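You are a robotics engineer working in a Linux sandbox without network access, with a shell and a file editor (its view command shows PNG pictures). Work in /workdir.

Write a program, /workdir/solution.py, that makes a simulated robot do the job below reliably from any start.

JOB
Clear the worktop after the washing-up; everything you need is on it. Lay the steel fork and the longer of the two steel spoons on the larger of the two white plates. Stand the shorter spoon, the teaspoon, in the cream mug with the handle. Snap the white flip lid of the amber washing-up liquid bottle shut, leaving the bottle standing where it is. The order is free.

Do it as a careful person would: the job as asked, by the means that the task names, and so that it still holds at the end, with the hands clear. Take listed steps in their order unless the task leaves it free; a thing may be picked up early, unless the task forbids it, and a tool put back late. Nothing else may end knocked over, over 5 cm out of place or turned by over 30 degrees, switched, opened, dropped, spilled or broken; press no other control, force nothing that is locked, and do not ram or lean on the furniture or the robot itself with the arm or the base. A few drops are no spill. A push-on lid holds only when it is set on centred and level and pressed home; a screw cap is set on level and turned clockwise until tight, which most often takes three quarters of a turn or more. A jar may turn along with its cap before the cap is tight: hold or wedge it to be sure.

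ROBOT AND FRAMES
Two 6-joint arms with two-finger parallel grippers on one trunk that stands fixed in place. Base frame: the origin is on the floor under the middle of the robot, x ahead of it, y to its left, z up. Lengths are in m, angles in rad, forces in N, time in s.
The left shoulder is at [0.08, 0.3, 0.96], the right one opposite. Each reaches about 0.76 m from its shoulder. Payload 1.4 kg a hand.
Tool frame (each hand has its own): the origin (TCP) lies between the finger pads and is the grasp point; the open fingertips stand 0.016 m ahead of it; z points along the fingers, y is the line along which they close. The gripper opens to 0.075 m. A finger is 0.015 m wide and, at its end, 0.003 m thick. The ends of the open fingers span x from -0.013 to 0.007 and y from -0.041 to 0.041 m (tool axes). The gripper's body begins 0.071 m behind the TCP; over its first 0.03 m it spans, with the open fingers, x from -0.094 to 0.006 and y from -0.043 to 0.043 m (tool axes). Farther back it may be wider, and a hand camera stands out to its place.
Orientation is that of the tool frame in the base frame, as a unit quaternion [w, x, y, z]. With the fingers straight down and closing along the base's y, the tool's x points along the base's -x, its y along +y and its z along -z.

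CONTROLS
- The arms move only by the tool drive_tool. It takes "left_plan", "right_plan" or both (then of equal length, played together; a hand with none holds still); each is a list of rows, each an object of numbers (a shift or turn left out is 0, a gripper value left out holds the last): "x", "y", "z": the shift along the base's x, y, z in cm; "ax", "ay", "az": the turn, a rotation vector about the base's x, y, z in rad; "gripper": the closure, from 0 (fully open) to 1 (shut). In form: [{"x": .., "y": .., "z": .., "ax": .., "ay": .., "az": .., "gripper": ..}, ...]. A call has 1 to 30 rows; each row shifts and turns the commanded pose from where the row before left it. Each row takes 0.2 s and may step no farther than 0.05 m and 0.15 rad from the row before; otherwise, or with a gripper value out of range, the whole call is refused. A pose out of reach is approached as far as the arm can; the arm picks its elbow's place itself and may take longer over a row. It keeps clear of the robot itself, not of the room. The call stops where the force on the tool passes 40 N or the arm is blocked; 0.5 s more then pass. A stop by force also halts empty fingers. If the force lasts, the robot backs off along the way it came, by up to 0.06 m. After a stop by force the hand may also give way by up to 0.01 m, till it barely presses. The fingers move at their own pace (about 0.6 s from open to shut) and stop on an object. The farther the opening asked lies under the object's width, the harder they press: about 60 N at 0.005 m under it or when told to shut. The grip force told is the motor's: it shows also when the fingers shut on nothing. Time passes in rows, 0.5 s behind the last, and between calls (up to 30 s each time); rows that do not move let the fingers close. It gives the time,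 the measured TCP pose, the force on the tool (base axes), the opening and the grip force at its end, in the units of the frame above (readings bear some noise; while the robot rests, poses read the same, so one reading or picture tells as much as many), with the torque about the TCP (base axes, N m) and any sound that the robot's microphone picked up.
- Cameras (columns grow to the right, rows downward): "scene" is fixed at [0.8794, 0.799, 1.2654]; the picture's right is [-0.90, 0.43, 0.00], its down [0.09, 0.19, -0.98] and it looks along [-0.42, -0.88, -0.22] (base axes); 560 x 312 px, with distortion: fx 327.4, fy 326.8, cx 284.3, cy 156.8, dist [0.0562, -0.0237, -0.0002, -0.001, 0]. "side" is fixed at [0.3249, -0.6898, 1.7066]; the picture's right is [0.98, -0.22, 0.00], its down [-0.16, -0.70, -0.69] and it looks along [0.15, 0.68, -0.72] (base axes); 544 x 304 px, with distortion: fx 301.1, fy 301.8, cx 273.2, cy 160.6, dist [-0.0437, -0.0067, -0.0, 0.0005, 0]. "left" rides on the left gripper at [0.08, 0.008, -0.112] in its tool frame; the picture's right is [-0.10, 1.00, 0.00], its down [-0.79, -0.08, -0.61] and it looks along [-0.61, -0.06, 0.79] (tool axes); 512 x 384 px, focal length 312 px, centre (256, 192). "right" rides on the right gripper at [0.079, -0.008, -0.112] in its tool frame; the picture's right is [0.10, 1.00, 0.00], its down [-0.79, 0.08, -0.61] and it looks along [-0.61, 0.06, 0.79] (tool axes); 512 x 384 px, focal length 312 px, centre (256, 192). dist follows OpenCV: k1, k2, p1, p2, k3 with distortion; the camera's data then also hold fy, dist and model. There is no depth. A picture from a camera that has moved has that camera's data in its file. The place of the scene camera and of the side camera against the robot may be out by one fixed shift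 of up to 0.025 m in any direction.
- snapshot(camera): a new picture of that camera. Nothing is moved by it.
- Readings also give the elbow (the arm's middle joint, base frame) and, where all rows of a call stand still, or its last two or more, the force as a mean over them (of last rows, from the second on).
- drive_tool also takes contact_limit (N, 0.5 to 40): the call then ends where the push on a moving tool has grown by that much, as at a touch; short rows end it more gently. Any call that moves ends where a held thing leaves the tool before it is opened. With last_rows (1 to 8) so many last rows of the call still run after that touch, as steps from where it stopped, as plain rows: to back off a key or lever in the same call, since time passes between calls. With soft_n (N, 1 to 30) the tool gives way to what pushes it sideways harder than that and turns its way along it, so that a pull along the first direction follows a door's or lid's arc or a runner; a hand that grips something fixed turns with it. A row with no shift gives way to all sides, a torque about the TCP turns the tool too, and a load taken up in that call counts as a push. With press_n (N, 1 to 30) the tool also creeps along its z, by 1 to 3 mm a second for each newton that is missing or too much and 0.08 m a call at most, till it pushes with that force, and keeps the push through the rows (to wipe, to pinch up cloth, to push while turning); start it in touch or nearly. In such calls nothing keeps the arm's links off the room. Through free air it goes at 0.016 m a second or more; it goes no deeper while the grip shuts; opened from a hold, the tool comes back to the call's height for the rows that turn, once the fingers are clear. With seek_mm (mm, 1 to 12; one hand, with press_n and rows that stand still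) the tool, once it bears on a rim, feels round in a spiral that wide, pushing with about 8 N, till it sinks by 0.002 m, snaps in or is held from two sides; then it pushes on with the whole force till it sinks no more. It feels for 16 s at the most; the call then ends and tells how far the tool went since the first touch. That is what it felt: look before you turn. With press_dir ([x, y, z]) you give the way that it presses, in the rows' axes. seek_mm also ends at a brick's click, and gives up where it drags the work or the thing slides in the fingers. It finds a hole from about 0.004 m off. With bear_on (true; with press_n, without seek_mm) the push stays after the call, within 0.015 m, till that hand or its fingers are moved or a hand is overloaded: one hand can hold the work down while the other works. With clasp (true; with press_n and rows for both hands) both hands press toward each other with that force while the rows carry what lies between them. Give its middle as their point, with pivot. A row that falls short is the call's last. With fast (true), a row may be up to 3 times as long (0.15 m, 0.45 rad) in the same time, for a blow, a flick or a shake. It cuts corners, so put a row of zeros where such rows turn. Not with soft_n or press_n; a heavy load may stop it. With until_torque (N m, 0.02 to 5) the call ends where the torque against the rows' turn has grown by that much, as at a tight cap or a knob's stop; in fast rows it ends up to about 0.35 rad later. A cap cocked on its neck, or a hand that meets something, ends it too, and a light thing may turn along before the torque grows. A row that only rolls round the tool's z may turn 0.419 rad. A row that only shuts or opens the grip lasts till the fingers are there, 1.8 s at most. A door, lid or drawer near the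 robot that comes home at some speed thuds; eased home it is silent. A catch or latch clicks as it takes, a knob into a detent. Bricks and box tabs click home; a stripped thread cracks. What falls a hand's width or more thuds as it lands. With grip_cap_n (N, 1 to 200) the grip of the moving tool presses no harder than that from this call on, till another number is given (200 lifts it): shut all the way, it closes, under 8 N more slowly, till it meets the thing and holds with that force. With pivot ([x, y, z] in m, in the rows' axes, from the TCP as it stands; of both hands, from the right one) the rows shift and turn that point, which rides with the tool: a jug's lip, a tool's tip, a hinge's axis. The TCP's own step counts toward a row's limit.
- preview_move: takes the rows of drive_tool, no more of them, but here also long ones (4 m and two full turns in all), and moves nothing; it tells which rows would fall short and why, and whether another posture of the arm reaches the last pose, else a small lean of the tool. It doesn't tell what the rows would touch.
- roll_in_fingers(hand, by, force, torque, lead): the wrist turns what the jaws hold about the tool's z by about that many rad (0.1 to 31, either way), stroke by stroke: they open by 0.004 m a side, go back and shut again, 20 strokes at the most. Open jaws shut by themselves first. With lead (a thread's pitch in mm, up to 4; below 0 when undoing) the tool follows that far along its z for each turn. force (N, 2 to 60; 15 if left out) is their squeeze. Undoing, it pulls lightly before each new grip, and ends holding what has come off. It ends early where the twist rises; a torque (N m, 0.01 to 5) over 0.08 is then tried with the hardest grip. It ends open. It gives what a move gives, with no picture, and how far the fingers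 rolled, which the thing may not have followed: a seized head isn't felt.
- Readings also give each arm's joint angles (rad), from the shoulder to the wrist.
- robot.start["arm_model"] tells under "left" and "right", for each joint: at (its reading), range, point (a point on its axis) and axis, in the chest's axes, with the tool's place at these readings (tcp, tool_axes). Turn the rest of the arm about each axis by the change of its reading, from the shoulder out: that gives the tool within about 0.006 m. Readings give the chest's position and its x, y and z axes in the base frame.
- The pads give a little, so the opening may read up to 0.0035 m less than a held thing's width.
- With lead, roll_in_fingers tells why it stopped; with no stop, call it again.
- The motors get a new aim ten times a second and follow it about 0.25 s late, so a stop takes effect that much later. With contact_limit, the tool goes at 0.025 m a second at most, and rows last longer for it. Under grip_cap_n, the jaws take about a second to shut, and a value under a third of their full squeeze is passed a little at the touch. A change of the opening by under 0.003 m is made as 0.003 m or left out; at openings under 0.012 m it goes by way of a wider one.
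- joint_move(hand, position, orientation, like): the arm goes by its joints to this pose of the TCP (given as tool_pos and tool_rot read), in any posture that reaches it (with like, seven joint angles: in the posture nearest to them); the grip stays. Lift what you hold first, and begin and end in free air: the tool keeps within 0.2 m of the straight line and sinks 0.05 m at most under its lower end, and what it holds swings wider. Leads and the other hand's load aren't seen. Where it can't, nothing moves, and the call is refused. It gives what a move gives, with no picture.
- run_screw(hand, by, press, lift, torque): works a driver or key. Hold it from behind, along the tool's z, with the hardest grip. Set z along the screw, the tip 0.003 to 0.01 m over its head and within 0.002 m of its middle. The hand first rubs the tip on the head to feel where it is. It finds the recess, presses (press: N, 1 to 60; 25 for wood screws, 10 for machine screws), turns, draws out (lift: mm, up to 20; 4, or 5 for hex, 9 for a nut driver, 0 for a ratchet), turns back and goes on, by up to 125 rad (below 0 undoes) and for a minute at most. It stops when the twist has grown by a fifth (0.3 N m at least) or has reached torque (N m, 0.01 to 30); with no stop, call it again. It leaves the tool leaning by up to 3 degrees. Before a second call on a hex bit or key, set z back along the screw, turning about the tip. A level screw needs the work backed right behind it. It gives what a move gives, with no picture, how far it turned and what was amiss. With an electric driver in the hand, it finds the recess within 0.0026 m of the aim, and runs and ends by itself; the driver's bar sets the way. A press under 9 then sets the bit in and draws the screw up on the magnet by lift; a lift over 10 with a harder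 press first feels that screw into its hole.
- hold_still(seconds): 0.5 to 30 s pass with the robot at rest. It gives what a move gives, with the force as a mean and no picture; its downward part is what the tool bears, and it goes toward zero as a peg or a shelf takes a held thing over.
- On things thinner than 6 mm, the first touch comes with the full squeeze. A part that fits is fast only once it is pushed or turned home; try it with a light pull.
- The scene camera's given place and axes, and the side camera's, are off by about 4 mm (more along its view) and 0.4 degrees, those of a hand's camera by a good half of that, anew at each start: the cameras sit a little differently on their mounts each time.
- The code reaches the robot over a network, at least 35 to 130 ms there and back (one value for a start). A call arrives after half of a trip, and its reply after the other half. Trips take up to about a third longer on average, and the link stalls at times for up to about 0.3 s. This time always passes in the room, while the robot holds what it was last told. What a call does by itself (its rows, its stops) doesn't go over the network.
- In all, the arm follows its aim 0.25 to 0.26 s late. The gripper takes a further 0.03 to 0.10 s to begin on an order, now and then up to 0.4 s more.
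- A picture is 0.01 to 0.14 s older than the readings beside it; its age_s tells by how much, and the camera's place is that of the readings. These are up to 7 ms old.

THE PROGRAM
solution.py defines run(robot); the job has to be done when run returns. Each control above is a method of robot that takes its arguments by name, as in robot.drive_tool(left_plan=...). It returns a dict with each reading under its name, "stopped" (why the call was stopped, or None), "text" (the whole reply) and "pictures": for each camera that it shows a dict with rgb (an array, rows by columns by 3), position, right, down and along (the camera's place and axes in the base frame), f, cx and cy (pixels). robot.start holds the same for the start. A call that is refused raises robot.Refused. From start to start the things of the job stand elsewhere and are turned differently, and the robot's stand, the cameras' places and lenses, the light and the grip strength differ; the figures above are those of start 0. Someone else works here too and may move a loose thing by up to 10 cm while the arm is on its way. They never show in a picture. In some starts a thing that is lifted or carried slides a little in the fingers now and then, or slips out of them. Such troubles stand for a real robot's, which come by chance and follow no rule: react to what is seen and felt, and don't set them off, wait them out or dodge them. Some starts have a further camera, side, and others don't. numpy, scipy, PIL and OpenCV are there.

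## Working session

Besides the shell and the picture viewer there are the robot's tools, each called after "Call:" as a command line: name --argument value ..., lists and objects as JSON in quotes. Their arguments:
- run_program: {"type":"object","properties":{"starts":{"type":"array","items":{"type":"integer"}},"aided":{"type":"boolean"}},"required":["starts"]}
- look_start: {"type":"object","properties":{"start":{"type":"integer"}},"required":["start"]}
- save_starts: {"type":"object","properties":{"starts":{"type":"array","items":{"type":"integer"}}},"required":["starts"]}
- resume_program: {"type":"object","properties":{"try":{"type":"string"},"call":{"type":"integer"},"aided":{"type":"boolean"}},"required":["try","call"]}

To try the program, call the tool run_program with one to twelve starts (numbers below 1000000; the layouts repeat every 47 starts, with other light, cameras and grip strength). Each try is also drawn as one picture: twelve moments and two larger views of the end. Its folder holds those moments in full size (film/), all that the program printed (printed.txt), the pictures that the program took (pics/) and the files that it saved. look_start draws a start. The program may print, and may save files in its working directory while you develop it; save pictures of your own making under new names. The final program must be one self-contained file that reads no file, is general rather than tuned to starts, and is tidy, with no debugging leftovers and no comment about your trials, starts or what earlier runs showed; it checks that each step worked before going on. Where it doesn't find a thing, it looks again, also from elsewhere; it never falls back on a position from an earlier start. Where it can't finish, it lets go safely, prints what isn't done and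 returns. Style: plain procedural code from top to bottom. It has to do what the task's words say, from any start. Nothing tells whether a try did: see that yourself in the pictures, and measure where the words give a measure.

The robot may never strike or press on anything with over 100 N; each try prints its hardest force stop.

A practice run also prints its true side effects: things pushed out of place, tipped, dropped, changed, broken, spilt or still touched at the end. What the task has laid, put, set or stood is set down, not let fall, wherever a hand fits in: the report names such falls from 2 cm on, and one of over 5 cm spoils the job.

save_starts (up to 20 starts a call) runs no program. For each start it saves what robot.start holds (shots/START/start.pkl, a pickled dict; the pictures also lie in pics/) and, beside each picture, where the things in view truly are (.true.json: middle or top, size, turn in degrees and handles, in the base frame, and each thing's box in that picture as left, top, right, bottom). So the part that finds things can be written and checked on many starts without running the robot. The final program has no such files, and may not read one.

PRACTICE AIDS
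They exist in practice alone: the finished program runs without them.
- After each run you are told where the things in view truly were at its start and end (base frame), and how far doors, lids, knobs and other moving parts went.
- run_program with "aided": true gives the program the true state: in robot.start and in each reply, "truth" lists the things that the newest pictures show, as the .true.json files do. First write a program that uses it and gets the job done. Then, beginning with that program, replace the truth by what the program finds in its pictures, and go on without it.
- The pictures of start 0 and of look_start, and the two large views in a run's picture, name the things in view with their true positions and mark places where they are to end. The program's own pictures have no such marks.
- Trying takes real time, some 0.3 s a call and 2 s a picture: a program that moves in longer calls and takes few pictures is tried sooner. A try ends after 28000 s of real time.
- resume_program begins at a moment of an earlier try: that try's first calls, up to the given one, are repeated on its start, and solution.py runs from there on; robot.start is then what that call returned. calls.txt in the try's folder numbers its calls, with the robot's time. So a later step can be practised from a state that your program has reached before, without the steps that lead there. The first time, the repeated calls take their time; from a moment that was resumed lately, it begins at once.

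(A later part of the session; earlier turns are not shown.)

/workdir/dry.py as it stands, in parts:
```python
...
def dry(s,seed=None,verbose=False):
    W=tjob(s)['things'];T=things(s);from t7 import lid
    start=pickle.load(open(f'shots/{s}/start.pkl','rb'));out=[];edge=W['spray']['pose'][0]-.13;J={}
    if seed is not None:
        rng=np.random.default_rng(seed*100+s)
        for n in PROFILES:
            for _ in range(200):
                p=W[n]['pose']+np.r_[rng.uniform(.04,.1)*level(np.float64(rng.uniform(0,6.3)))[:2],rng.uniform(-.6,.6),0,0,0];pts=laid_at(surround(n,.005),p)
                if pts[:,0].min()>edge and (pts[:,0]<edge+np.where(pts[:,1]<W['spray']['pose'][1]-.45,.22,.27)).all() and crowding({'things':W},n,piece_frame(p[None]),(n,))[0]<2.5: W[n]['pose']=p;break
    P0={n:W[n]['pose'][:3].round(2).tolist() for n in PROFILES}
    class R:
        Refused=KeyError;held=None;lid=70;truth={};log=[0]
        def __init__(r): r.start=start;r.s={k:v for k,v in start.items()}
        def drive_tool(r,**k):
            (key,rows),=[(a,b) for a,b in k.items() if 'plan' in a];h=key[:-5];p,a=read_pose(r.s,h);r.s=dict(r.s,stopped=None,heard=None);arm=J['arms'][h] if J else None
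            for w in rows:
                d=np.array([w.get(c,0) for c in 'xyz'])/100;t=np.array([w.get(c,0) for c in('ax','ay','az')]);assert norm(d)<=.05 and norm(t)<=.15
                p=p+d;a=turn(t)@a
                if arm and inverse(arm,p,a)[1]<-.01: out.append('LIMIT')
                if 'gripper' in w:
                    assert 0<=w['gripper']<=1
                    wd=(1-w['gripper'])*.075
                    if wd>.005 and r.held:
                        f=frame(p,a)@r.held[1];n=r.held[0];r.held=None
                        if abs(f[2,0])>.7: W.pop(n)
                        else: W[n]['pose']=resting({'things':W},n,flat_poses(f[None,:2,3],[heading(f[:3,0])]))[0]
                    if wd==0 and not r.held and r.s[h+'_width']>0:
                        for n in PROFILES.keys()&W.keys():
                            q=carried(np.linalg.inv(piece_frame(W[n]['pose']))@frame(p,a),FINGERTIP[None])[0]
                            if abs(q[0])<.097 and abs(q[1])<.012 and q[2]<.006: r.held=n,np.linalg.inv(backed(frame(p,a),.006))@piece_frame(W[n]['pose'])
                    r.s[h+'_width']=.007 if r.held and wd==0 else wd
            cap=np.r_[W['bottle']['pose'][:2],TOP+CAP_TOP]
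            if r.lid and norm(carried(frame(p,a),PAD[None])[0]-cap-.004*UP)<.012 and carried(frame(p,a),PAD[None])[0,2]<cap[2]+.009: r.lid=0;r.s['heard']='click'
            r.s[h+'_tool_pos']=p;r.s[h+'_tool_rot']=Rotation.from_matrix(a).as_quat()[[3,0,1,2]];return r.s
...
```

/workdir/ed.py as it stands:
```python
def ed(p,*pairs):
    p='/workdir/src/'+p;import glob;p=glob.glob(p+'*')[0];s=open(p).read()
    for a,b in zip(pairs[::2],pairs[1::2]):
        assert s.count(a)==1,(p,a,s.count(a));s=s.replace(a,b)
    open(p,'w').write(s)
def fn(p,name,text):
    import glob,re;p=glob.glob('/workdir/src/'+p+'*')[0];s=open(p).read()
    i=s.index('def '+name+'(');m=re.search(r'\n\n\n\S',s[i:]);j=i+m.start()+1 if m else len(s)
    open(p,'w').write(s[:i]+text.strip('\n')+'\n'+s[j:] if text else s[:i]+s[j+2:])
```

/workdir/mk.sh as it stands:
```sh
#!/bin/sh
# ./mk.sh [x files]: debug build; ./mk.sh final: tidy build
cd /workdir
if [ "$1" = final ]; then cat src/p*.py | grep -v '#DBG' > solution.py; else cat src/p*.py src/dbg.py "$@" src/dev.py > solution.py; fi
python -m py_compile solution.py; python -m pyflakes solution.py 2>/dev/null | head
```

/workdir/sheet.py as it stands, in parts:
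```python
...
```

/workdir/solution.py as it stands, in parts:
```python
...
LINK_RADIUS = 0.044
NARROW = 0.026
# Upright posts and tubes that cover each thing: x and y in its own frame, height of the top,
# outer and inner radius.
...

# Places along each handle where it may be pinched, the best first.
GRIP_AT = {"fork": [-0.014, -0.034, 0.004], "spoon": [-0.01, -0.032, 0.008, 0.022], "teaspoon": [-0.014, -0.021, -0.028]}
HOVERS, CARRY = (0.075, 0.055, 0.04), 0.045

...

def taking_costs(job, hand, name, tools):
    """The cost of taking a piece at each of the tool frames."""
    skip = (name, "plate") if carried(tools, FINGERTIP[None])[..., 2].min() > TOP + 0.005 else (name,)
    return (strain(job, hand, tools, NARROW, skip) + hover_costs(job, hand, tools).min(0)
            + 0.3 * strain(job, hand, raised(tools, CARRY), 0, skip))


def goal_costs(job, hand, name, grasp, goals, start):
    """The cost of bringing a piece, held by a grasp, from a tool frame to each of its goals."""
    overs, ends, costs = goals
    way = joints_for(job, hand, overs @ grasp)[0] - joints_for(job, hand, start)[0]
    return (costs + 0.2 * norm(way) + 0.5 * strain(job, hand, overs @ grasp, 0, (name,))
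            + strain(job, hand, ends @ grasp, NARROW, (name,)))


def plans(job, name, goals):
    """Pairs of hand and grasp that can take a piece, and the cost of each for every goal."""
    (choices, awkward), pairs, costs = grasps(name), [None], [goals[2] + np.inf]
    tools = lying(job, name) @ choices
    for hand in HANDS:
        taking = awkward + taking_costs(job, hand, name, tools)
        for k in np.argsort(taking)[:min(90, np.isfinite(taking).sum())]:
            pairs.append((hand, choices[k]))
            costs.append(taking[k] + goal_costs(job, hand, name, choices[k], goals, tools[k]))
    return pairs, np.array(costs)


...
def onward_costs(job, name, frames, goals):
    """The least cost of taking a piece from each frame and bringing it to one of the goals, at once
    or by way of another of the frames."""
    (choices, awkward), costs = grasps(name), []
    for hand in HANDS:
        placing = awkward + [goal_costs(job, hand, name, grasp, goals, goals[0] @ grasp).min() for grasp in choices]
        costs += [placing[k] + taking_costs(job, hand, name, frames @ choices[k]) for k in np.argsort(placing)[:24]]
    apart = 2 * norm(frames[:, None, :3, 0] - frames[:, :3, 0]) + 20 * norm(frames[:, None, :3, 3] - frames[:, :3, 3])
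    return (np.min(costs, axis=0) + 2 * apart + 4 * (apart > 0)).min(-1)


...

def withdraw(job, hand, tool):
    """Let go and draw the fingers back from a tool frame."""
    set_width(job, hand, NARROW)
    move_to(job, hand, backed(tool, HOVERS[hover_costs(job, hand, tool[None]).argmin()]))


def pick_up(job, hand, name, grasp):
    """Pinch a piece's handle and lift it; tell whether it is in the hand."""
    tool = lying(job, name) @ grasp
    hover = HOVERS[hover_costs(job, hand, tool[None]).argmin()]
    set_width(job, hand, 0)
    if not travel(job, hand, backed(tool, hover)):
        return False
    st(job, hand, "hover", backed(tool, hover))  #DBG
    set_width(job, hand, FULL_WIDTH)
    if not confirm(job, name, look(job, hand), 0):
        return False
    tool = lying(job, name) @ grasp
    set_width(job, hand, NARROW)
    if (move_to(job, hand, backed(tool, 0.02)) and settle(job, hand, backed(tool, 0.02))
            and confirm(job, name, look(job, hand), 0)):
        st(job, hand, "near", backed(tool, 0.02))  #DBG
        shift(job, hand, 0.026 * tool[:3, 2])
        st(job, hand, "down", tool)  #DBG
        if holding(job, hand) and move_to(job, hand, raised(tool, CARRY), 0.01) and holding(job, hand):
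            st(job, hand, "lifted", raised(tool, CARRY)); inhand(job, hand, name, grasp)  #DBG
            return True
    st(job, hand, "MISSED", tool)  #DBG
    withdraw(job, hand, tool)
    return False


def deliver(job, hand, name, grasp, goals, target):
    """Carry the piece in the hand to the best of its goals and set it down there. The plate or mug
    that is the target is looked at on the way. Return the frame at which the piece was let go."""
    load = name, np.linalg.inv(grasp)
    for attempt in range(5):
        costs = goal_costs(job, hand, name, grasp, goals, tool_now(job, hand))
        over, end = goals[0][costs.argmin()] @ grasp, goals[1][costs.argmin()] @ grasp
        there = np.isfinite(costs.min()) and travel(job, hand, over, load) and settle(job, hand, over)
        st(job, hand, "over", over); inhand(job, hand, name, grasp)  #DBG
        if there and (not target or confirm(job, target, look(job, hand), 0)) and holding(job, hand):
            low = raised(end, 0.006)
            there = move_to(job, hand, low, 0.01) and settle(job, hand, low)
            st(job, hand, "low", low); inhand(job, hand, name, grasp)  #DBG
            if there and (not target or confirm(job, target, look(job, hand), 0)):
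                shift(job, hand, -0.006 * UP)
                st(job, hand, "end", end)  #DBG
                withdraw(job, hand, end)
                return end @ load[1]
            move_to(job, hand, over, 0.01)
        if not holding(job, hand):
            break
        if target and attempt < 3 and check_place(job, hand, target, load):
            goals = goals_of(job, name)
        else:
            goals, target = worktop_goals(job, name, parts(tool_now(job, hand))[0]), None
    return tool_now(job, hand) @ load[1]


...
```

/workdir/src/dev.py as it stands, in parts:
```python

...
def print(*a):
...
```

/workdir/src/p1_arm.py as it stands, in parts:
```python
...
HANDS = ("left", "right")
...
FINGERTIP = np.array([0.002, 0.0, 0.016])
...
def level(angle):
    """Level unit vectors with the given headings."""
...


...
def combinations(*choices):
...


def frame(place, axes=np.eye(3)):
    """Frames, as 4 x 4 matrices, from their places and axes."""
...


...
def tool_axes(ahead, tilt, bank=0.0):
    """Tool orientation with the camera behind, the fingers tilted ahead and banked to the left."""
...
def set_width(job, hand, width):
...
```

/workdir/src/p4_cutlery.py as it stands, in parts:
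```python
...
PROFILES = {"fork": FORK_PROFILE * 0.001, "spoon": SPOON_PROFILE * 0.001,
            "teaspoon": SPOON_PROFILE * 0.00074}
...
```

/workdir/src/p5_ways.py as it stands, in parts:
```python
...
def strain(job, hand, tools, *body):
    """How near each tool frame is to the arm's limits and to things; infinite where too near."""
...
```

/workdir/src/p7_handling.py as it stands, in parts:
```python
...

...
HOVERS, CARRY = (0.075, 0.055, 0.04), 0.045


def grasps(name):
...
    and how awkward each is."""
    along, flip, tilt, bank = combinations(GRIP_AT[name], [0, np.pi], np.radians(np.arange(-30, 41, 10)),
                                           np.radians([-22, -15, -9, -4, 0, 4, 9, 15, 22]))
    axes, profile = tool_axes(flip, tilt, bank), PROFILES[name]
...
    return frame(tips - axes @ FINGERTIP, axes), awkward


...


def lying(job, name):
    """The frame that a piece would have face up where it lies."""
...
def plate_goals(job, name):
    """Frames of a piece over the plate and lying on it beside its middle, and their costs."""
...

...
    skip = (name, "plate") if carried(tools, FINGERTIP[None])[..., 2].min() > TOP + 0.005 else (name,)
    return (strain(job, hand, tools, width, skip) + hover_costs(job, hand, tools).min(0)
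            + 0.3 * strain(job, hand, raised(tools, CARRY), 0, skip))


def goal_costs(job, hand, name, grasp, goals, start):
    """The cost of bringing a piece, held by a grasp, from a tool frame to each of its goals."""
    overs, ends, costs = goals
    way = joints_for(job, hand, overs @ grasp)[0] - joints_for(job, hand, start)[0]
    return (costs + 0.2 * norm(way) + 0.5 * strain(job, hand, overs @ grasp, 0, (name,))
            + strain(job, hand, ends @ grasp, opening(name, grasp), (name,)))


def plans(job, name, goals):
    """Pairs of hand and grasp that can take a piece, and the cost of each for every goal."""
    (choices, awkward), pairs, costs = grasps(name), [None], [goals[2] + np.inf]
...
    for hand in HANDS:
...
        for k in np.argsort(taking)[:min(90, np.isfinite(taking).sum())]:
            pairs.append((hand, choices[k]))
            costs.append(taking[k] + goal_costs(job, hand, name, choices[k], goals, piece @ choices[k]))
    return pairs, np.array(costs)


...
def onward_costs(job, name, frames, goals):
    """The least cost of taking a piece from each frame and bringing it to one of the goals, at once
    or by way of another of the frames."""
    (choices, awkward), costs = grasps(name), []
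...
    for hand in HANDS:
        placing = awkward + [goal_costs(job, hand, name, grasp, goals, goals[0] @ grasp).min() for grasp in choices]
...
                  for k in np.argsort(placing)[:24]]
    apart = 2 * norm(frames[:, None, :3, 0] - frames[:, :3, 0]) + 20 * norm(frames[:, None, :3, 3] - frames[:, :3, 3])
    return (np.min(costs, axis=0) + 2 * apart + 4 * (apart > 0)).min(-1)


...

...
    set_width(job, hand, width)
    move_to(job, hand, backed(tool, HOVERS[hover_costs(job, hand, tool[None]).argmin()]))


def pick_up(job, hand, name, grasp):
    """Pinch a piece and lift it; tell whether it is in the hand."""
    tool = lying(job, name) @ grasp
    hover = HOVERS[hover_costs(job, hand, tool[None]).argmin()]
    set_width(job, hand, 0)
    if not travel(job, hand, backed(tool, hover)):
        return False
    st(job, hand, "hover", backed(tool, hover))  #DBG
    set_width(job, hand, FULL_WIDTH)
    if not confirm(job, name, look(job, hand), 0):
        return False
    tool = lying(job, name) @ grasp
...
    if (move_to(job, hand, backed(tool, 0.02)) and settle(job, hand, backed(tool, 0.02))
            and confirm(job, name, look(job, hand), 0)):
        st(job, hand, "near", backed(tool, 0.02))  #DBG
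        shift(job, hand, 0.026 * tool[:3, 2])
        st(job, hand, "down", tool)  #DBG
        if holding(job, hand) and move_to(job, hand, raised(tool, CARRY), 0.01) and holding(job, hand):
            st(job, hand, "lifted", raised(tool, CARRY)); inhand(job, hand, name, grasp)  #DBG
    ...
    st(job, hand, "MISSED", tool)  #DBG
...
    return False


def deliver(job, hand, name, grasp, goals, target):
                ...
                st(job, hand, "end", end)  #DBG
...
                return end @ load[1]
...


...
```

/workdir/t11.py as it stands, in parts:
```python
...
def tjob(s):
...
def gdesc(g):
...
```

```bash
cd /workdir && python - <<'E'
from ed import *
ed('p7','''# Places along each handle where it may be pinched, the best first.
GRIP_AT = {"fork": [-0.014, -0.034, 0.004], "spoon": [-0.01, -0.032, 0.008, 0.022], "teaspoon": [-0.014, -0.021, -0.028]}
''','''# Places along each piece where it may be pinched, the best first.
GRIP_AT = {"fork": [-0.014, -0.034, 0.004, -0.06, 0.042, 0.078],
           "spoon": [-0.01, -0.032, 0.008, 0.022, -0.056, 0.061],
           "teaspoon": [-0.014, -0.021, -0.028, 0.008, -0.045, 0.045]}
''',"strain(job, hand, tools, NARROW, skip)","strain(job, hand, tools, width, skip)",
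'''def taking_costs(job, hand, name, tools):
    """The cost of taking a piece at each of the tool frames."""''','''def taking_costs(job, hand, name, tools, width):
    """The cost of taking a piece at each of the tool frames, with the fingers so far apart."""''',
"strain(job, hand, ends @ grasp, NARROW, (name,))","strain(job, hand, ends @ grasp, opening(name, grasp), (name,))",
'''        taking = awkward + taking_costs(job, hand, name, tools)
''','''        taking = awkward + np.concatenate([taking_costs(job, hand, name, piece @ some, opening(name, some.mean(0)))
                                           for some in np.split(choices, len(GRIP_AT[name]))])
''','''    tools = lying(job, name) @ choices
''','''    piece = lying(job, name)
''','goals, tools[k]))','goals, piece @ choices[k]))',
'''        costs += [placing[k] + taking_costs(job, hand, name, frames @ choices[k]) for k in np.argsort(placing)[:24]]
''','''        costs += [placing[k] + taking_costs(job, hand, name, frames @ choices[k], opening(name, choices[k]))
                  for k in np.argsort(placing)[:24]]
''','''    (choices, awkward), costs = grasps(name), []
    for hand in HANDS:
        placing''','''    (choices, awkward), costs = grasps(name), []
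    choices, awkward = choices[awkward < 3], awkward[awkward < 3]
    for hand in HANDS:
        placing''',
'''def withdraw(job, hand, tool):
    """Let go and draw the fingers back from a tool frame."""
    set_width(job, hand, NARROW)''','''def withdraw(job, hand, tool, width):
    """Open the fingers to a width and draw them back from a tool frame."""
    set_width(job, hand, width)''',
'''    set_width(job, hand, NARROW)
    if (move_to''','''    set_width(job, hand, opening(name, grasp))
    if (move_to''','withdraw(job, hand, tool)\n    return False','withdraw(job, hand, tool, opening(name, grasp))\n    return False','withdraw(job, hand, end)','withdraw(job, hand, end, opening(name, grasp))',
'''"""Pinch a piece's handle and lift it;''','''"""Pinch a piece and lift it;''')
ed('p5','NARROW = 0.026\n','')
fn('p7','grasps','''
def grasps(name):
    """Tool frames, in a piece's frame, that pinch it across with the fingertips on the worktop,
    and how awkward each is."""
    along, flip, tilt, bank = combinations(GRIP_AT[name], [0, np.pi], np.radians(np.arange(-30, 41, 10)),
                                           np.radians([-22, -15, -9, -4, 0, 4, 9, 15, 22]))
    axes, profile = tool_axes(flip, tilt, bank), PROFILES[name]
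    half, height = (np.interp(along, profile[:, 0], column) for column in profile.T[1:])
    pinches = np.column_stack([along, 0 * along, height])
    tips = pinches - (height - half * np.abs(bank))[:, None] * axes[..., 2] / axes[:, 2:, 2]
    awkward = (1.5 * tilt**2 + 30 * bank**2 + 25 * np.abs(along - along[0]) + (0.005 / height) ** 2
               + 2 * (half > 0.01))
    return frame(tips - axes @ FINGERTIP, axes), awkward


def opening(name, grasp):
    """How far the fingers open round a piece at a grasp."""
    return 0.018 + 2 * np.interp(grasp[0, 3], *PROFILES[name].T[:2])
''')
s=open('dry.py').read()
s=s.replace("abs(q[0])<.06 and abs(q[1])<.012 and q[2]<.004","abs(q[0])<.097 and abs(q[1])<.012 and q[2]<.006")
s=s.replace("p=W[n]['pose']+np.r_[rng.uniform(-.07,.07,2),rng.uniform(-3.2,3.2),0,0,0]","p=W[n]['pose']+np.r_[rng.uniform(.04,.1)*level(np.float64(rng.uniform(0,6.3)))[:2],rng.uniform(-.6,.6),0,0,0]").replace("(n,))[0]<1:","(n,))[0]<2.5:")
open('dry.py','w').write(s)
E
cat > t29.py <<'E'
from off import *
from t11 import tjob
job=tjob(5);job['things']['fork']['pose'][:3]=[.542,.317,np.radians(-92)]
pairs,tot=plans(job,'fork',plate_goals(job,'fork'));t=tot.min(-1)
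for k in np.argsort(t)[:5]: print(pairs[k] and (pairs[k][0],gdesc(pairs[k][1])),t[k])
E
export OMP_NUM_THREADS=1 OPENBLAS_NUM_THREADS=1; python t29.py; grep -h -A3 'score -\?0.0[0-9]$' runs/01[123]*/dbg.txt | grep '^note [fst]' | cut -c1-100 | head; (timeout 560 python dry.py -r2 > v/d2.txt & timeout 560 python dry.py -r3 > v/d3.txt; wait); cut -c1-330 v/d2.txt v/d3.txt
```

```text
('left', 'B t30 b-9 s46') 9.510192622070885
('left', 'B t30 b-15 s47') 9.985393422885767
('left', 'B t40 b-15 s49') 11.18575376504656
('left', 'B t30 b-22 s48') 12.329268205938128
('left', 'B t40 b-22 s50') 13.486931624770957
note fork [ 0.571  0.313 -1.533 -0.     0.     0.056] 0.86 v22+3 truth [0.573, 0.314, 0.911] -88.0 0
note spoon [ 0.4    0.225 -1.51   0.     0.     0.   ] 0.85 v30+3 truth [0.399, 0.227, 0.909] -87.0 
note fork [ 0.542  0.316 -1.597 -0.     0.    -0.032] 0.65 v38+3 truth [0.542, 0.317, 0.911] -92.0 0
note spoon [ 0.587  0.271 -1.652 -0.     0.     0.088] 0.79 v30+3 truth [0.587, 0.27, 0.909] -97.0 4
8 fo l H t10 b-9 s-13 p; LIMIT sp l B t30 b-4 s6 p; te r B t10 b0 s-21 m;
27 fo l H t20 b0 s-14 p; te r B t-10 b0 s-17 m; NOT DONE: SPOON ON THE PLATE{'fork': [0.5, 0.24, -0.32], 'spoon': [0.54, 0.49, -1.73], 'teaspoon': [0.43, -0.35, 1.14]}
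```

```bash
cd /workdir && cat > t29.py <<'E'
from off import *
import off
from t11 import tjob
src=open('src/p7_handling.py').read();i=src.index('def grasps');G=src[i:src.index('\n\n\n',i)]
def feas(job,n):
    pairs,tot=plans(job,n,plate_goals(job,n));t=tot.min(-1);k=t.argmin()
    return f"{t[k]:4.0f}" if pairs[k] else ('   T' if len(pairs)>1 else '   -')
job=tjob(27);del job['things']['fork'];print(job['things']['spray']['pose'])
exec(G if sys.argv[1]=='a' else G.replace('arange(-30, 41, 10)','arange(-50, 61, 10)').replace('[-22,','[-30,-22,').replace(' 22]',' 22,30]'),vars(off))
for h in (-1.6,1.6):
  for x in (.545,.58,.62):
    o=''
    for y in (.40,.43,.46,.49,.52):
        job['things']['spoon']['pose'][:3]=[x,y,h];o+=feas(job,'spoon')
    print(sys.argv[1],h,x,o)
E
export OMP_NUM_THREADS=1 OPENBLAS_NUM_THREADS=1; python t29.py a > v/d2.txt & python t29.py b > v/d3.txt; wait; paste v/d2.txt v/d3.txt
```

```text
[ 0.5    0.503 -1.571  0.     0.     0.   ]	[ 0.5    0.503 -1.571  0.     0.     0.   ]
a -1.6 0.545    5   9  12   -   -	b -1.6 0.545    5   9  12   -   -
a -1.6 0.58    5   6   9   T   -	b -1.6 0.58    5   6   9   T   -
a -1.6 0.62    8   8   9  10   -	b -1.6 0.62    8   8   9  10   -
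a 1.6 0.545    5   6   9   -   -	b 1.6 0.545    5   6   9   -   -
a 1.6 0.58    6   6   9   -   -	b 1.6 0.58    6   6   9   -   -
a 1.6 0.62    7   8   9   9  12	b 1.6 0.62    7   8   9   9  12
```

```bash
cd /workdir && cat > src/x_head.py <<'E'

import os as _os
try: _s=int(_os.getcwd().split('start')[-1])
except Exception: _s=0
GRIP_AT.update({11:dict(fork=[.042],spoon=[.061]),12:dict(fork=[.078],spoon=[-.056]),13:dict(fork=[-.06],spoon=[.061]),14:dict(fork=[.042],spoon=[-.056])}.get(_s,{}))
E
./mk.sh src/x_head.py
```

```text
(no output)
```

Call:
run_program --starts '[11,12,13,14,15,16,17,18]' --aided true

```text
start 11: the program crashed; ended at 153 s after 91 calls; force stops 0; side effects: none; picture: runs/014_start11/film.png
truly, at the start (base frame, m): fork middle [0.525, 0.301, 0.911], turned -90.0 degrees; dinner plate middle [0.5, 0.067, 0.912], turned -90.0 degrees; spoon middle [0.49, 0.33, 0.909], turned -90.0 degrees; teaspoon middle [0.451, -0.195, 0.907], turned -180.0 degrees; mug top [0.425, -0.31, 0.907], turned -73.0 degrees; flip lid of the washing-up liquid middle [0.729, 0.02, 1.113], turned to 70.0 degrees (shut 0.0, open 150.0); mug middle [0.43, -0.327, 0.947], turned -73.0 degrees; spray bottle middle [0.5, 0.503, 1.035], turned -90.0 degrees; spray bottle trigger middle [0.5, 0.539, 1.125], turned to -0.0 degrees (shut 0.0, open 20.0)
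truly, at the end (base frame, m): fork middle [0.525, 0.301, 0.911], turned -90.0 degrees; dinner plate middle [0.5, 0.067, 0.912], turned -90.0 degrees; spoon middle [0.49, 0.33, 0.909], turned -90.0 degrees; teaspoon middle [0.451, -0.195, 0.907], turned -180.0 degrees; mug top [0.425, -0.31, 0.907], turned -73.0 degrees; flip lid of the washing-up liquid middle [0.72, 0.009, 1.101], turned to -0.0 degrees (shut 0.0, open 150.0); mug middle [0.43, -0.327, 0.947], turned -73.0 degrees; washing-up liquid cap middle [0.72, 0.009, 1.091], turned -39.0 degrees; washing-up liquid middle [0.72, 0.009, 0.997], turned -39.0 degrees; sponge middle [0.71, 0.14, 0.916]
truly, parts that move: flip lid of the washing-up liquid turns from 0 (shut) to 150 (open) degrees: 70 at the start, -0 to 70 on the way, -0 at the end; spray bottle trigger turns from 0 (shut) to 20 (open) degrees: -0 at the start, -0 to -0 on the way, -0 at the end; middle cupboard drawer slides from 0 (shut) to 665 (open) mm: 0 at the start, 0 to 0 on the way, 0 at the end; top drawer unit drawer slides from 0 (shut) to 665 (open) mm: 0 at the start, 0 to 0 on the way, 0 at the end
Traceback (most recent call last):
  File "solution.py", line 1595, in run
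    try: _run(r)
         ~~~~^^^
  File "solution.py", line 1535, in run
    if shut_lid(job) if step == "lid" else put_away(job, step):
                                           ~~~~~~~~^^^^^^^^^^^
  File "solution.py", line 1334, in put_away
    choice, goals, target = choose_move(job, name)
                            ~~~~~~~~~~~^^^^^^^^^^^
  File "solution.py", line 1230, in choose_move
    halfway = overs, ends, costs + onward_costs(job, name, ends, goals)
                                   ~~~~~~~~~~~~^^^^^^^^^^^^^^^^^^^^^^^^
  File "solution.py", line 1204, in onward_costs
    return (np.min(costs, axis=0) + 2 * apart + 4 * (apart > 0)).min(-1)
            ~~~~~~^^^^^^^^^^^^^^^
ValueError: zero-size array to reduction operation minimum which has no identity

start 12: the program ran to its end; ended at 329 s after 185 calls; force stops 0; side effects: none; picture: runs/014_start12/film.png
truly, at the start (base frame, m): fork middle [0.609, 0.257, 0.911], turned 170.0 degrees; dinner plate middle [0.55, 0.017, 0.912], turned -90.0 degrees; spoon middle [0.452, 0.304, 0.909], turned -87.0 degrees; teaspoon middle [0.479, -0.22, 0.907], turned 160.0 degrees; mug top [0.512, -0.378, 0.907], turned -175.0 degrees; flip lid of the washing-up liquid middle [0.757, -0.088, 1.113], turned to 70.0 degrees (shut 0.0, open 150.0); mug middle [0.494, -0.38, 0.947], turned -175.0 degrees; spray bottle middle [0.55, 0.453, 1.035], turned -90.0 degrees; spray bottle trigger middle [0.55, 0.489, 1.125], turned to -0.0 degrees (shut 0.0, open 20.0); middle cupboard drawer middle [0.725, -0.32, 0.777], slid to 0.0 (shut 0.0, open 0.665); top drawer unit drawer middle [0.725, 0.24, 0.777], slid to 0.0 (shut 0.0, open 0.665)
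truly, at the end (base frame, m): fork middle [0.609, 0.257, 0.911], turned 170.0 degrees; dinner plate middle [0.55, 0.017, 0.912], turned -90.0 degrees; spoon middle [0.529, 0.02, 0.921], turned -75.0 degrees; teaspoon middle [0.522, -0.39, 0.968], turned 132.0 degrees; mug top [0.512, -0.378, 0.907], turned -174.0 degrees; flip lid of the washing-up liquid middle [0.75, -0.075, 1.101], turned to -0.0 degrees (shut 0.0, open 150.0); mug middle [0.494, -0.38, 0.947], turned -174.0 degrees; spray bottle middle [0.55, 0.453, 1.035], turned -90.0 degrees; spray bottle trigger middle [0.55, 0.489, 1.125], turned to -0.0 degrees (shut 0.0, open 20.0)
truly, parts that move: flip lid of the washing-up liquid turns from 0 (shut) to 150 (open) degrees: 70 at the start, -0 to 70 on the way, -0 at the end; spray bottle trigger turns from 0 (shut) to 20 (open) degrees: -0 at the start, -0 to -0 on the way, -0 at the end; middle cupboard drawer slides from 0 (shut) to 665 (open) mm: 0 at the start, 0 to 0 on the way, 0 at the end; top drawer unit drawer slides from 0 (shut) to 665 (open) mm: 0 at the start, 0 to 0 on the way, 0 at the end; second drawer unit drawer slides from 0 (shut) to 665 (open) mm: 0 at the start, 0 to 0 on the way, 0 at the end
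Not done: fork on the plate

start 13: the program ran to its end; ended at 562 s after 331 calls; force stops 0; side effects: fork was let fall 3 cm into its place; picture: runs/014_start13/film.png
truly, at the start (base frame, m): fork middle [0.525, 0.301, 0.911], turned -90.0 degrees; dinner plate middle [0.5, 0.067, 0.912], turned -90.0 degrees; spoon middle [0.414, 0.338, 0.909], turned -128.0 degrees; teaspoon middle [0.526, -0.129, 0.907], turned 1.0 degrees; mug top [0.437, -0.34, 0.907], turned 129.0 degrees; flip lid of the washing-up liquid middle [0.723, -0.026, 1.113], turned to 70.0 degrees (shut 0.0, open 150.0); mug middle [0.426, -0.326, 0.947], turned 129.0 degrees; spray bottle middle [0.5, 0.503, 1.035], turned -90.0 degrees; top drawer unit drawer middle [0.675, 0.29, 0.777], slid to 0.0 (shut 0.0, open 0.665); spray bottle trigger middle [0.5, 0.539, 1.125], turned to -0.0 degrees (shut 0.0, open 20.0); middle cupboard drawer middle [0.675, -0.27, 0.777], slid to 0.0 (shut 0.0, open 0.665); side plate middle [0.71, 0.455, 0.91], turned -90.0 degrees; sponge middle [0.71, 0.14, 0.916]; second drawer unit drawer middle [0.675, 0.29, 0.633], slid to 0.0 (shut 0.0, open 0.665)
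truly, at the end (base frame, m): fork middle [0.662, 0.317, 0.902], turned -90.0 degrees; dinner plate middle [0.5, 0.067, 0.912], turned -90.0 degrees; spoon middle [0.506, 0.086, 0.921], turned -177.0 degrees; teaspoon middle [0.452, -0.32, 0.973], turned -131.0 degrees; mug top [0.437, -0.34, 0.907], turned 129.0 degrees; flip lid of the washing-up liquid middle [0.711, -0.018, 1.101], turned to -0.0 degrees (shut 0.0, open 150.0); mug middle [0.426, -0.326, 0.947], turned 129.0 degrees; spray bottle middle [0.5, 0.503, 1.035], turned -90.0 degrees; spray bottle trigger middle [0.5, 0.539, 1.125], turned to -0.0 degrees (shut 0.0, open 20.0)
truly, parts that move: flip lid of the washing-up liquid turns from 0 (shut) to 150 (open) degrees: 70 at the start, -0 to 70.7 on the way, -0 at the end; top drawer unit drawer slides from 0 (shut) to 665 (open) mm: 0 at the start, 0 to 0 on the way, 0 at the end; spray bottle trigger turns from 0 (shut) to 20 (open) degrees: -0 at the start, -0 to -0 on the way, -0 at the end; middle cupboard drawer slides from 0 (shut) to 665 (open) mm: 0 at the start, 0 to 0 on the way, 0 at the end; second drawer unit drawer slides from 0 (shut) to 665 (open) mm: 0 at the start, 0 to 0 on the way, 0 at the end
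Not done: fork on the plate

start 14: the program crashed; ended at 147 s after 79 calls; force stops 0; side effects: none; picture: runs/014_start14/film.png
truly, at the start (base frame, m): fork middle [0.441, 0.291, 0.911], turned -92.0 degrees; dinner plate middle [0.5, 0.017, 0.912], turned -90.0 degrees; spoon middle [0.49, 0.28, 0.909], turned -90.0 degrees; teaspoon middle [0.438, -0.332, 0.907], turned -6.0 degrees; mug top [0.57, -0.218, 0.907], turned -77.0 degrees; flip lid of the washing-up liquid middle [0.692, -0.05, 1.113], turned to 70.0 degrees (shut 0.0, open 150.0); spray bottle middle [0.5, 0.453, 1.035], turned -90.0 degrees; mug middle [0.574, -0.235, 0.947], turned -77.0 degrees; middle cupboard drawer middle [0.675, -0.32, 0.777], slid to 0.0 (shut 0.0, open 0.665); top drawer unit drawer middle [0.675, 0.24, 0.777], slid to 0.0 (shut 0.0, open 0.665); side plate middle [0.71, 0.405, 0.91], turned -90.0 degrees
truly, at the end (base frame, m): fork middle [0.441, 0.291, 0.911], turned -92.0 degrees; dinner plate middle [0.5, 0.017, 0.912], turned -90.0 degrees; spoon middle [0.49, 0.28, 0.909], turned -90.0 degrees; teaspoon middle [0.438, -0.332, 0.907], turned -6.0 degrees; mug top [0.57, -0.218, 0.907], turned -77.0 degrees; flip lid of the washing-up liquid middle [0.706, -0.043, 1.101], turned to -0.0 degrees (shut 0.0, open 150.0); mug middle [0.574, -0.235, 0.947], turned -77.0 degrees; washing-up liquid cap middle [0.705, -0.043, 1.091], turned 117.0 degrees; spray bottle middle [0.5, 0.453, 1.035], turned -90.0 degrees; washing-up liquid middle [0.705, -0.043, 0.997], turned 117.0 degrees; middle cupboard drawer middle [0.675, -0.32, 0.777], slid to 0.0 (shut 0.0, open 0.665); fresh-water tank middle [0.84, -0.357, 0.906], turned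 126.0 degrees; measuring beaker middle [0.85, -0.015, 0.953], turned -90.0 degrees; sponge middle [0.71, 0.09, 0.916]
truly, parts that move: flip lid of the washing-up liquid turns from 0 (shut) to 150 (open) degrees: 70 at the start, -0 to 70 on the way, -0 at the end; middle cupboard drawer slides from 0 (shut) to 665 (open) mm: 0 at the start, 0 to 0 on the way, 0 at the end; top drawer unit drawer slides from 0 (shut) to 665 (open) mm: 0 at the start, 0 to 0 on the way, 0 at the end; spray bottle trigger turns from 0 (shut) to 20 (open) degrees: -0 at the start, -0 to -0 on the way, -0 at the end
Traceback (most recent call last):
  File "solution.py", line 1595, in run
    try: _run(r)
         ~~~~^^^
  File "solution.py", line 1535, in run
    if shut_lid(job) if step == "lid" else put_away(job, step):
                                           ~~~~~~~~^^^^^^^^^^^
  File "solution.py", line 1334, in put_away
    choice, goals, target = choose_move(job, name)
                            ~~~~~~~~~~~^^^^^^^^^^^
  File "solution.py", line 1230, in choose_move
    halfway = overs, ends, costs + onward_costs(job, name, ends, goals)
                                   ~~~~~~~~~~~~^^^^^^^^^^^^^^^^^^^^^^^^
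  File "solution.py", line 1204, in onward_costs
    return (np.min(costs, axis=0) + 2 * apart + 4 * (apart > 0)).min(-1)
            ~~~~~~^^^^^^^^^^^^^^^
ValueError: zero-size array to reduction operation minimum which has no identity

start 15: the program ran to its end; ended at 345 s after 213 calls; force stops 0; side effects: none; picture: runs/014_start15/film.png
truly, at the start (base frame, m): fork middle [0.475, 0.351, 0.911], turned -90.0 degrees; dinner plate middle [0.45, 0.117, 0.912], turned -90.0 degrees; spoon middle [0.44, 0.38, 0.909], turned -90.0 degrees; teaspoon middle [0.456, -0.168, 0.907], turned -143.0 degrees; mug top [0.498, -0.301, 0.907], turned 165.0 degrees; flip lid of the washing-up liquid middle [0.69, 0.02, 1.113], turned to 70.0 degrees (shut 0.0, open 150.0); spray bottle middle [0.45, 0.553, 1.035], turned -90.0 degrees; spray bottle trigger middle [0.45, 0.589, 1.125], turned to -0.0 degrees (shut 0.0, open 20.0); mug middle [0.481, -0.296, 0.947], turned 165.0 degrees; side plate middle [0.66, 0.505, 0.91], turned -90.0 degrees
truly, at the end (base frame, m): fork middle [0.44, 0.139, 0.923], turned -150.0 degrees; dinner plate middle [0.45, 0.117, 0.912], turned -90.0 degrees; spoon middle [0.469, 0.103, 0.921], turned -150.0 degrees; teaspoon middle [0.512, -0.312, 0.969], turned 134.0 degrees; mug top [0.498, -0.301, 0.907], turned 165.0 degrees; flip lid of the washing-up liquid middle [0.681, 0.009, 1.101], turned to -0.0 degrees (shut 0.0, open 150.0); spray bottle middle [0.45, 0.553, 1.035], turned -90.0 degrees; spray bottle trigger middle [0.45, 0.589, 1.125], turned to -0.0 degrees (shut 0.0, open 20.0); mug middle [0.481, -0.296, 0.947], turned 165.0 degrees
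truly, parts that move: flip lid of the washing-up liquid turns from 0 (shut) to 150 (open) degrees: 70 at the start, -0 to 70 on the way, -0 at the end; spray bottle trigger turns from 0 (shut) to 20 (open) degrees: -0 at the start, -0 to -0 on the way, -0 at the end; tank lid turns from 0 (shut) to 160 (open) degrees: 141.2 at the start, 141.2 to 141.2 on the way, 141.2 at the end; top drawer unit drawer slides from 0 (shut) to 665 (open) mm: 0 at the start, 0 to 0 on the way, 0 at the end; middle cupboard drawer slides from 0 (shut) to 665 (open) mm: 0 at the start, 0 to 0 on the way, 0 at the end

start 16: the program ran to its end; ended at 342 s after 208 calls; force stops 0; side effects: none; picture: runs/014_start16/film.png
truly, at the start (base frame, m): fork middle [0.635, 0.297, 0.911], turned -163.0 degrees; dinner plate middle [0.5, 0.067, 0.912], turned -90.0 degrees; spoon middle [0.443, 0.334, 0.909], turned 84.0 degrees; teaspoon middle [0.513, -0.15, 0.907], turned -113.0 degrees; flip lid of the washing-up liquid middle [0.706, 0.001, 1.113], turned to 70.0 degrees (shut 0.0, open 150.0); mug middle [0.506, -0.372, 0.947], turned -166.0 degrees; spray bottle middle [0.5, 0.503, 1.035], turned -90.0 degrees; top drawer unit drawer middle [0.675, 0.29, 0.777], slid to 0.0 (shut 0.0, open 0.665); middle cupboard drawer middle [0.675, -0.27, 0.777], slid to 0.0 (shut 0.0, open 0.665); side plate middle [0.71, 0.455, 0.91], turned -90.0 degrees; sponge middle [0.71, 0.14, 0.916]; second drawer unit drawer middle [0.675, 0.29, 0.633], slid to 0.0 (shut 0.0, open 0.665)
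truly, at the end (base frame, m): fork middle [0.505, 0.047, 0.923], turned -166.0 degrees; dinner plate middle [0.5, 0.068, 0.912], turned -90.0 degrees; spoon middle [0.495, 0.096, 0.925], turned 17.0 degrees; teaspoon middle [0.535, -0.374, 0.967], turned 127.0 degrees; mug top [0.523, -0.368, 0.907], turned -166.0 degrees; flip lid of the washing-up liquid middle [0.691, 0.005, 1.101], turned to -0.0 degrees (shut 0.0, open 150.0); spray bottle middle [0.5, 0.503, 1.035], turned -90.0 degrees; mug middle [0.506, -0.372, 0.947], turned -166.0 degrees
truly, parts that move: flip lid of the washing-up liquid turns from 0 (shut) to 150 (open) degrees: 70 at the start, -0 to 70 on the way, -0 at the end; top drawer unit drawer slides from 0 (shut) to 665 (open) mm: 0 at the start, 0 to 0 on the way, 0 at the end; middle cupboard drawer slides from 0 (shut) to 665 (open) mm: 0 at the start, 0 to 0 on the way, 0 at the end; second drawer unit drawer slides from 0 (shut) to 665 (open) mm: 0 at the start, 0 to 0 on the way, 0 at the end; spray bottle trigger turns from 0 (shut) to 20 (open) degrees: -0 at the start, -0 to -0 on the way, -0 at the end; tank lid turns from 0 (shut) to 160 (open) degrees: 141.2 at the start, 141.2 to 141.2 on the way, 141.2 at the end

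start 17: the program ran to its end; ended at 338 s after 204 calls; force stops 0; side effects: none; picture: runs/014_start17/film.png
truly, at the start (base frame, m): fork middle [0.525, 0.301, 0.911], turned -90.0 degrees; dinner plate middle [0.47, 0.031, 0.912], turned 97.0 degrees; spoon middle [0.49, 0.33, 0.909], turned -90.0 degrees; teaspoon middle [0.405, -0.24, 0.907], turned -122.0 degrees; mug top [0.478, -0.4, 0.907], turned 9.0 degrees; flip lid of the washing-up liquid middle [0.704, 0.041, 1.113], turned to 70.0 degrees (shut 0.0, open 150.0); mug middle [0.496, -0.397, 0.947], turned 9.0 degrees; spray bottle middle [0.5, 0.503, 1.035], turned -90.0 degrees; middle cupboard drawer middle [0.675, -0.27, 0.777], slid to 0.0 (shut 0.0, open 0.665); top drawer unit drawer middle [0.675, 0.29, 0.777], slid to 0.0 (shut 0.0, open 0.665); spray bottle trigger middle [0.5, 0.539, 1.125], turned to -0.0 degrees (shut 0.0, open 20.0); side plate middle [0.71, 0.455, 0.91], turned -90.0 degrees; sponge middle [0.71, 0.14, 0.916]; second drawer unit drawer middle [0.675, 0.29, 0.633], slid to 0.0 (shut 0.0, open 0.665)
truly, at the end (base frame, m): fork middle [0.486, 0.013, 0.923], turned -150.0 degrees; dinner plate middle [0.47, 0.031, 0.912], turned 97.0 degrees; spoon middle [0.465, 0.059, 0.921], turned -148.0 degrees; teaspoon middle [0.493, -0.391, 0.969], turned -169.0 degrees; mug top [0.478, -0.4, 0.907], turned 9.0 degrees; flip lid of the washing-up liquid middle [0.709, 0.026, 1.101], turned to -0.0 degrees (shut 0.0, open 150.0); mug middle [0.496, -0.397, 0.947], turned 9.0 degrees; spray bottle middle [0.5, 0.503, 1.035], turned -90.0 degrees; spray bottle trigger middle [0.5, 0.539, 1.125], turned to -0.0 degrees (shut 0.0, open 20.0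)
truly, parts that move: flip lid of the washing-up liquid turns from 0 (shut) to 150 (open) degrees: 70 at the start, -0 to 70 on the way, -0 at the end; middle cupboard drawer slides from 0 (shut) to 665 (open) mm: 0 at the start, 0 to 0 on the way, 0 at the end; top drawer unit drawer slides from 0 (shut) to 665 (open) mm: 0 at the start, 0 to 0 on the way, 0 at the end; spray bottle trigger turns from 0 (shut) to 20 (open) degrees: -0 at the start, -0 to -0 on the way, -0 at the end; second drawer unit drawer slides from 0 (shut) to 665 (open) mm: 0 at the start, 0 to 0 on the way, 0 at the end

start 18: the program ran to its end; ended at 433 s after 249 calls; force stops 1, the hardest at 40 N; side effects: none; picture: runs/014_start18/film.png
truly, at the start (base frame, m): fork middle [0.441, 0.265, 0.911], turned 79.0 degrees; dinner plate middle [0.514, -0.018, 0.912], turned 169.0 degrees; spoon middle [0.569, 0.271, 0.909], turned -78.0 degrees; teaspoon middle [0.505, -0.305, 0.907], turned 68.0 degrees; mug top [0.6, -0.468, 0.907], turned -34.0 degrees; flip lid of the washing-up liquid middle [0.746, -0.018, 1.113], turned to 70.0 degrees (shut 0.0, open 150.0); spray bottle middle [0.55, 0.453, 1.035], turned -90.0 degrees; mug middle [0.615, -0.478, 0.947], turned -34.0 degrees; spray bottle trigger middle [0.55, 0.489, 1.125], turned to -0.0 degrees (shut 0.0, open 20.0); middle cupboard drawer middle [0.725, -0.32, 0.777], slid to 0.0 (shut 0.0, open 0.665); top drawer unit drawer middle [0.725, 0.24, 0.777], slid to 0.0 (shut 0.0, open 0.665)
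truly, at the end (base frame, m): fork middle [0.523, -0.034, 0.923], turned 15.0 degrees; dinner plate middle [0.514, -0.018, 0.912], turned 169.0 degrees; spoon middle [0.493, 0.032, 0.928], turned -163.0 degrees; teaspoon middle [0.615, -0.479, 0.969], turned 156.0 degrees; mug top [0.6, -0.468, 0.907], turned -34.0 degrees; flip lid of the washing-up liquid middle [0.74, -0.004, 1.101], turned to -0.0 degrees (shut 0.0, open 150.0); spray bottle middle [0.55, 0.453, 1.035], turned -90.0 degrees; spray bottle trigger middle [0.55, 0.489, 1.125], turned to -0.0 degrees (shut 0.0, open 20.0); mug middle [0.615, -0.478, 0.947], turned -34.0 degrees
truly, parts that move: flip lid of the washing-up liquid turns from 0 (shut) to 150 (open) degrees: 70 at the start, -0 to 70 on the way, -0 at the end; spray bottle trigger turns from 0 (shut) to 20 (open) degrees: -0 at the start, -0 to -0 on the way, -0 at the end; middle cupboard drawer slides from 0 (shut) to 665 (open) mm: 0 at the start, 0 to 0 on the way, 0 at the end; top drawer unit drawer slides from 0 (shut) to 665 (open) mm: 0 at the start, 0 to 0 on the way, 0 at the end; second drawer unit drawer slides from 0 (shut) to 665 (open) mm: 0 at the start, 0 to 0 on the way, 0 at the end; tank lid turns from 0 (shut) to 160 (open) degrees: 141.2 at the start, 141.2 to 141.2 on the way, 141.2 at the end
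```

```bash
cd /workdir && python anom.py 14 2>&1 | cut -c1-260 | head -120
```

```text
## 014_start11
  Traceback (most recent call last):
## 014_start12
  cap shift [ 0.002 -0.006 -0.004] 0.46 away -0.2
  == NO PLAN fork
  == NO PLAN fork
  == NO PLAN fork
  Not done: fork on the plate
## 014_start13
== fork left B t30 b-9 s-56 plate
  confirm fork v22 [1 1 0] seen 0.61 score -0.01
  MISSED c100 tipz 16 err [ -4 -10 15] [0.1 0.4 0.1] F [-2. -0. -0.] w 0.0281 0.2
  == fork left H t-20 b9 s-54 plate
  MISSED c121 tipz 15 err [ 3 3 14] [ 0.7 -2.2 0.2] F [ 2. -1. 2.] w 0.0 37.7
  == fork left H t-20 b9 s-54 plate
  MISSED c141 tipz 12 err [ 5 1 11] [ 0.5 -2. 0. ] F [0. 0. 3.] w 0.0 36.7
  == fork left B t30 b-15 s-55 plate
  MISSED c161 tipz 16 err [11 -2 14] [-0.3 -3.3 -0.7] F [-3. -2. 5.] w 0.0 37.8
  == fork left B t30 b-15 s-55 plate
  !!call 183 stopped in row 10 (left hand): the held thing left the tool; the commanded pose is now the measured one None
  MISSED c183 tipz 52 err [ 0 -2 51] [ 0. -0.5 -0.2] F [-1. -0. -1.] w 0.0 35.3
  note fork [ 0.633 0.317 -1.675 -0.006 0.09 3.202] 0.8 v43+3 truth [0.632, 0.317, 0.902] -97.0 175
  == fork left H t0 b22 s-58 plate
  MISSED c202 tipz 7 err [8 3 5] [ 0.6 -1.6 0. ] F [-0. 1. 4.] w 0.0 39.9
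  note fork [ 0.664 0.316 4.7 -0.006 0.09 3.202] 0.79 v48+3 truth [0.662, 0.317, 0.902] -90.0 175
  == NO PLAN fork
  note fork [ 0.664 0.316 -1.58 -0.006 0.09 3.198] 0.82 v51+3 truth [0.662, 0.317, 0.902] -90.0 175
== spoon left B t10 b0 s60 plate
  !!call 228 stopped in row 8 (left hand): the held thing left the tool; the commanded pose is now the measured one None
  MISSED c228 tipz 38 err [-1 -1 38] [-0.5 1.2 -0.4] F [ 0. 0. -0.] w 0.0 35.2
  == spoon left B t10 b0 s60 plate
  confirm plate v62 [0 0 0] seen 0.44 score 0.3
== teaspoon right H t40 b0 s-25 mug
  confirm teaspoon v68 [ 0 -1 0] seen 1.0 score 0.38
  == NO PLAN fork
  note fork [ 0.664 0.317 -1.572 -0.006 0.09 3.202] 0.82 v75+3 truth [0.662, 0.317, 0.902] -90.0 175
  == NO PLAN fork
  note fork [ 0.664 0.317 4.71 -0.006 0.09 3.202] 0.82 v79+3 truth [0.662, 0.317, 0.902] -90.0 175
  Not done: fork on the plate
## 014_start14
  Traceback (most recent call last):
## 014_start15
## 014_start16
  lid [168. 70.] 0.23 16
== teaspoon right B t10 b-9 s-28 mug
  inhand [ 3 -5 10] 77 0.0
  inhand [ 1 -4 11] 96 75.0
  inhand [-1 -3 9] 96 75.0
  in mug 0.32 [ 0.552 -0.397 1.02 ] 43
## 014_start17
== teaspoon right B t-0 b0 s-23 mug
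  confirm spoon v47 [ 8 -3 84] seen 1.0 score 0.3
## 014_start18
  note bottle [ 0.748 -0.004 0.347 0. 0. 0. ] 0.32 v0+12
  !!call 63 stopped in row 3 (right hand): the force on the tool passed its limit at 40 N (the readings are from after the stop); the commande
  lid [342. 5.] 0.61 26
== fork left H t30 b-9 s-15 plate
  confirm fork v26 [ 2 -4 22] seen 0.89 score 0.09
  == fork left H t40 b-4 s-15 plate
== spoon left H t0 b15 s-8 plate
  confirm spoon v37 [ 8 -4 -31] seen 0.86 score 0.56
== teaspoon right B t-20 b0 s-19 mug
  confirm fork v52 [-10 -4 10] seen 1.0 score 0.29
```

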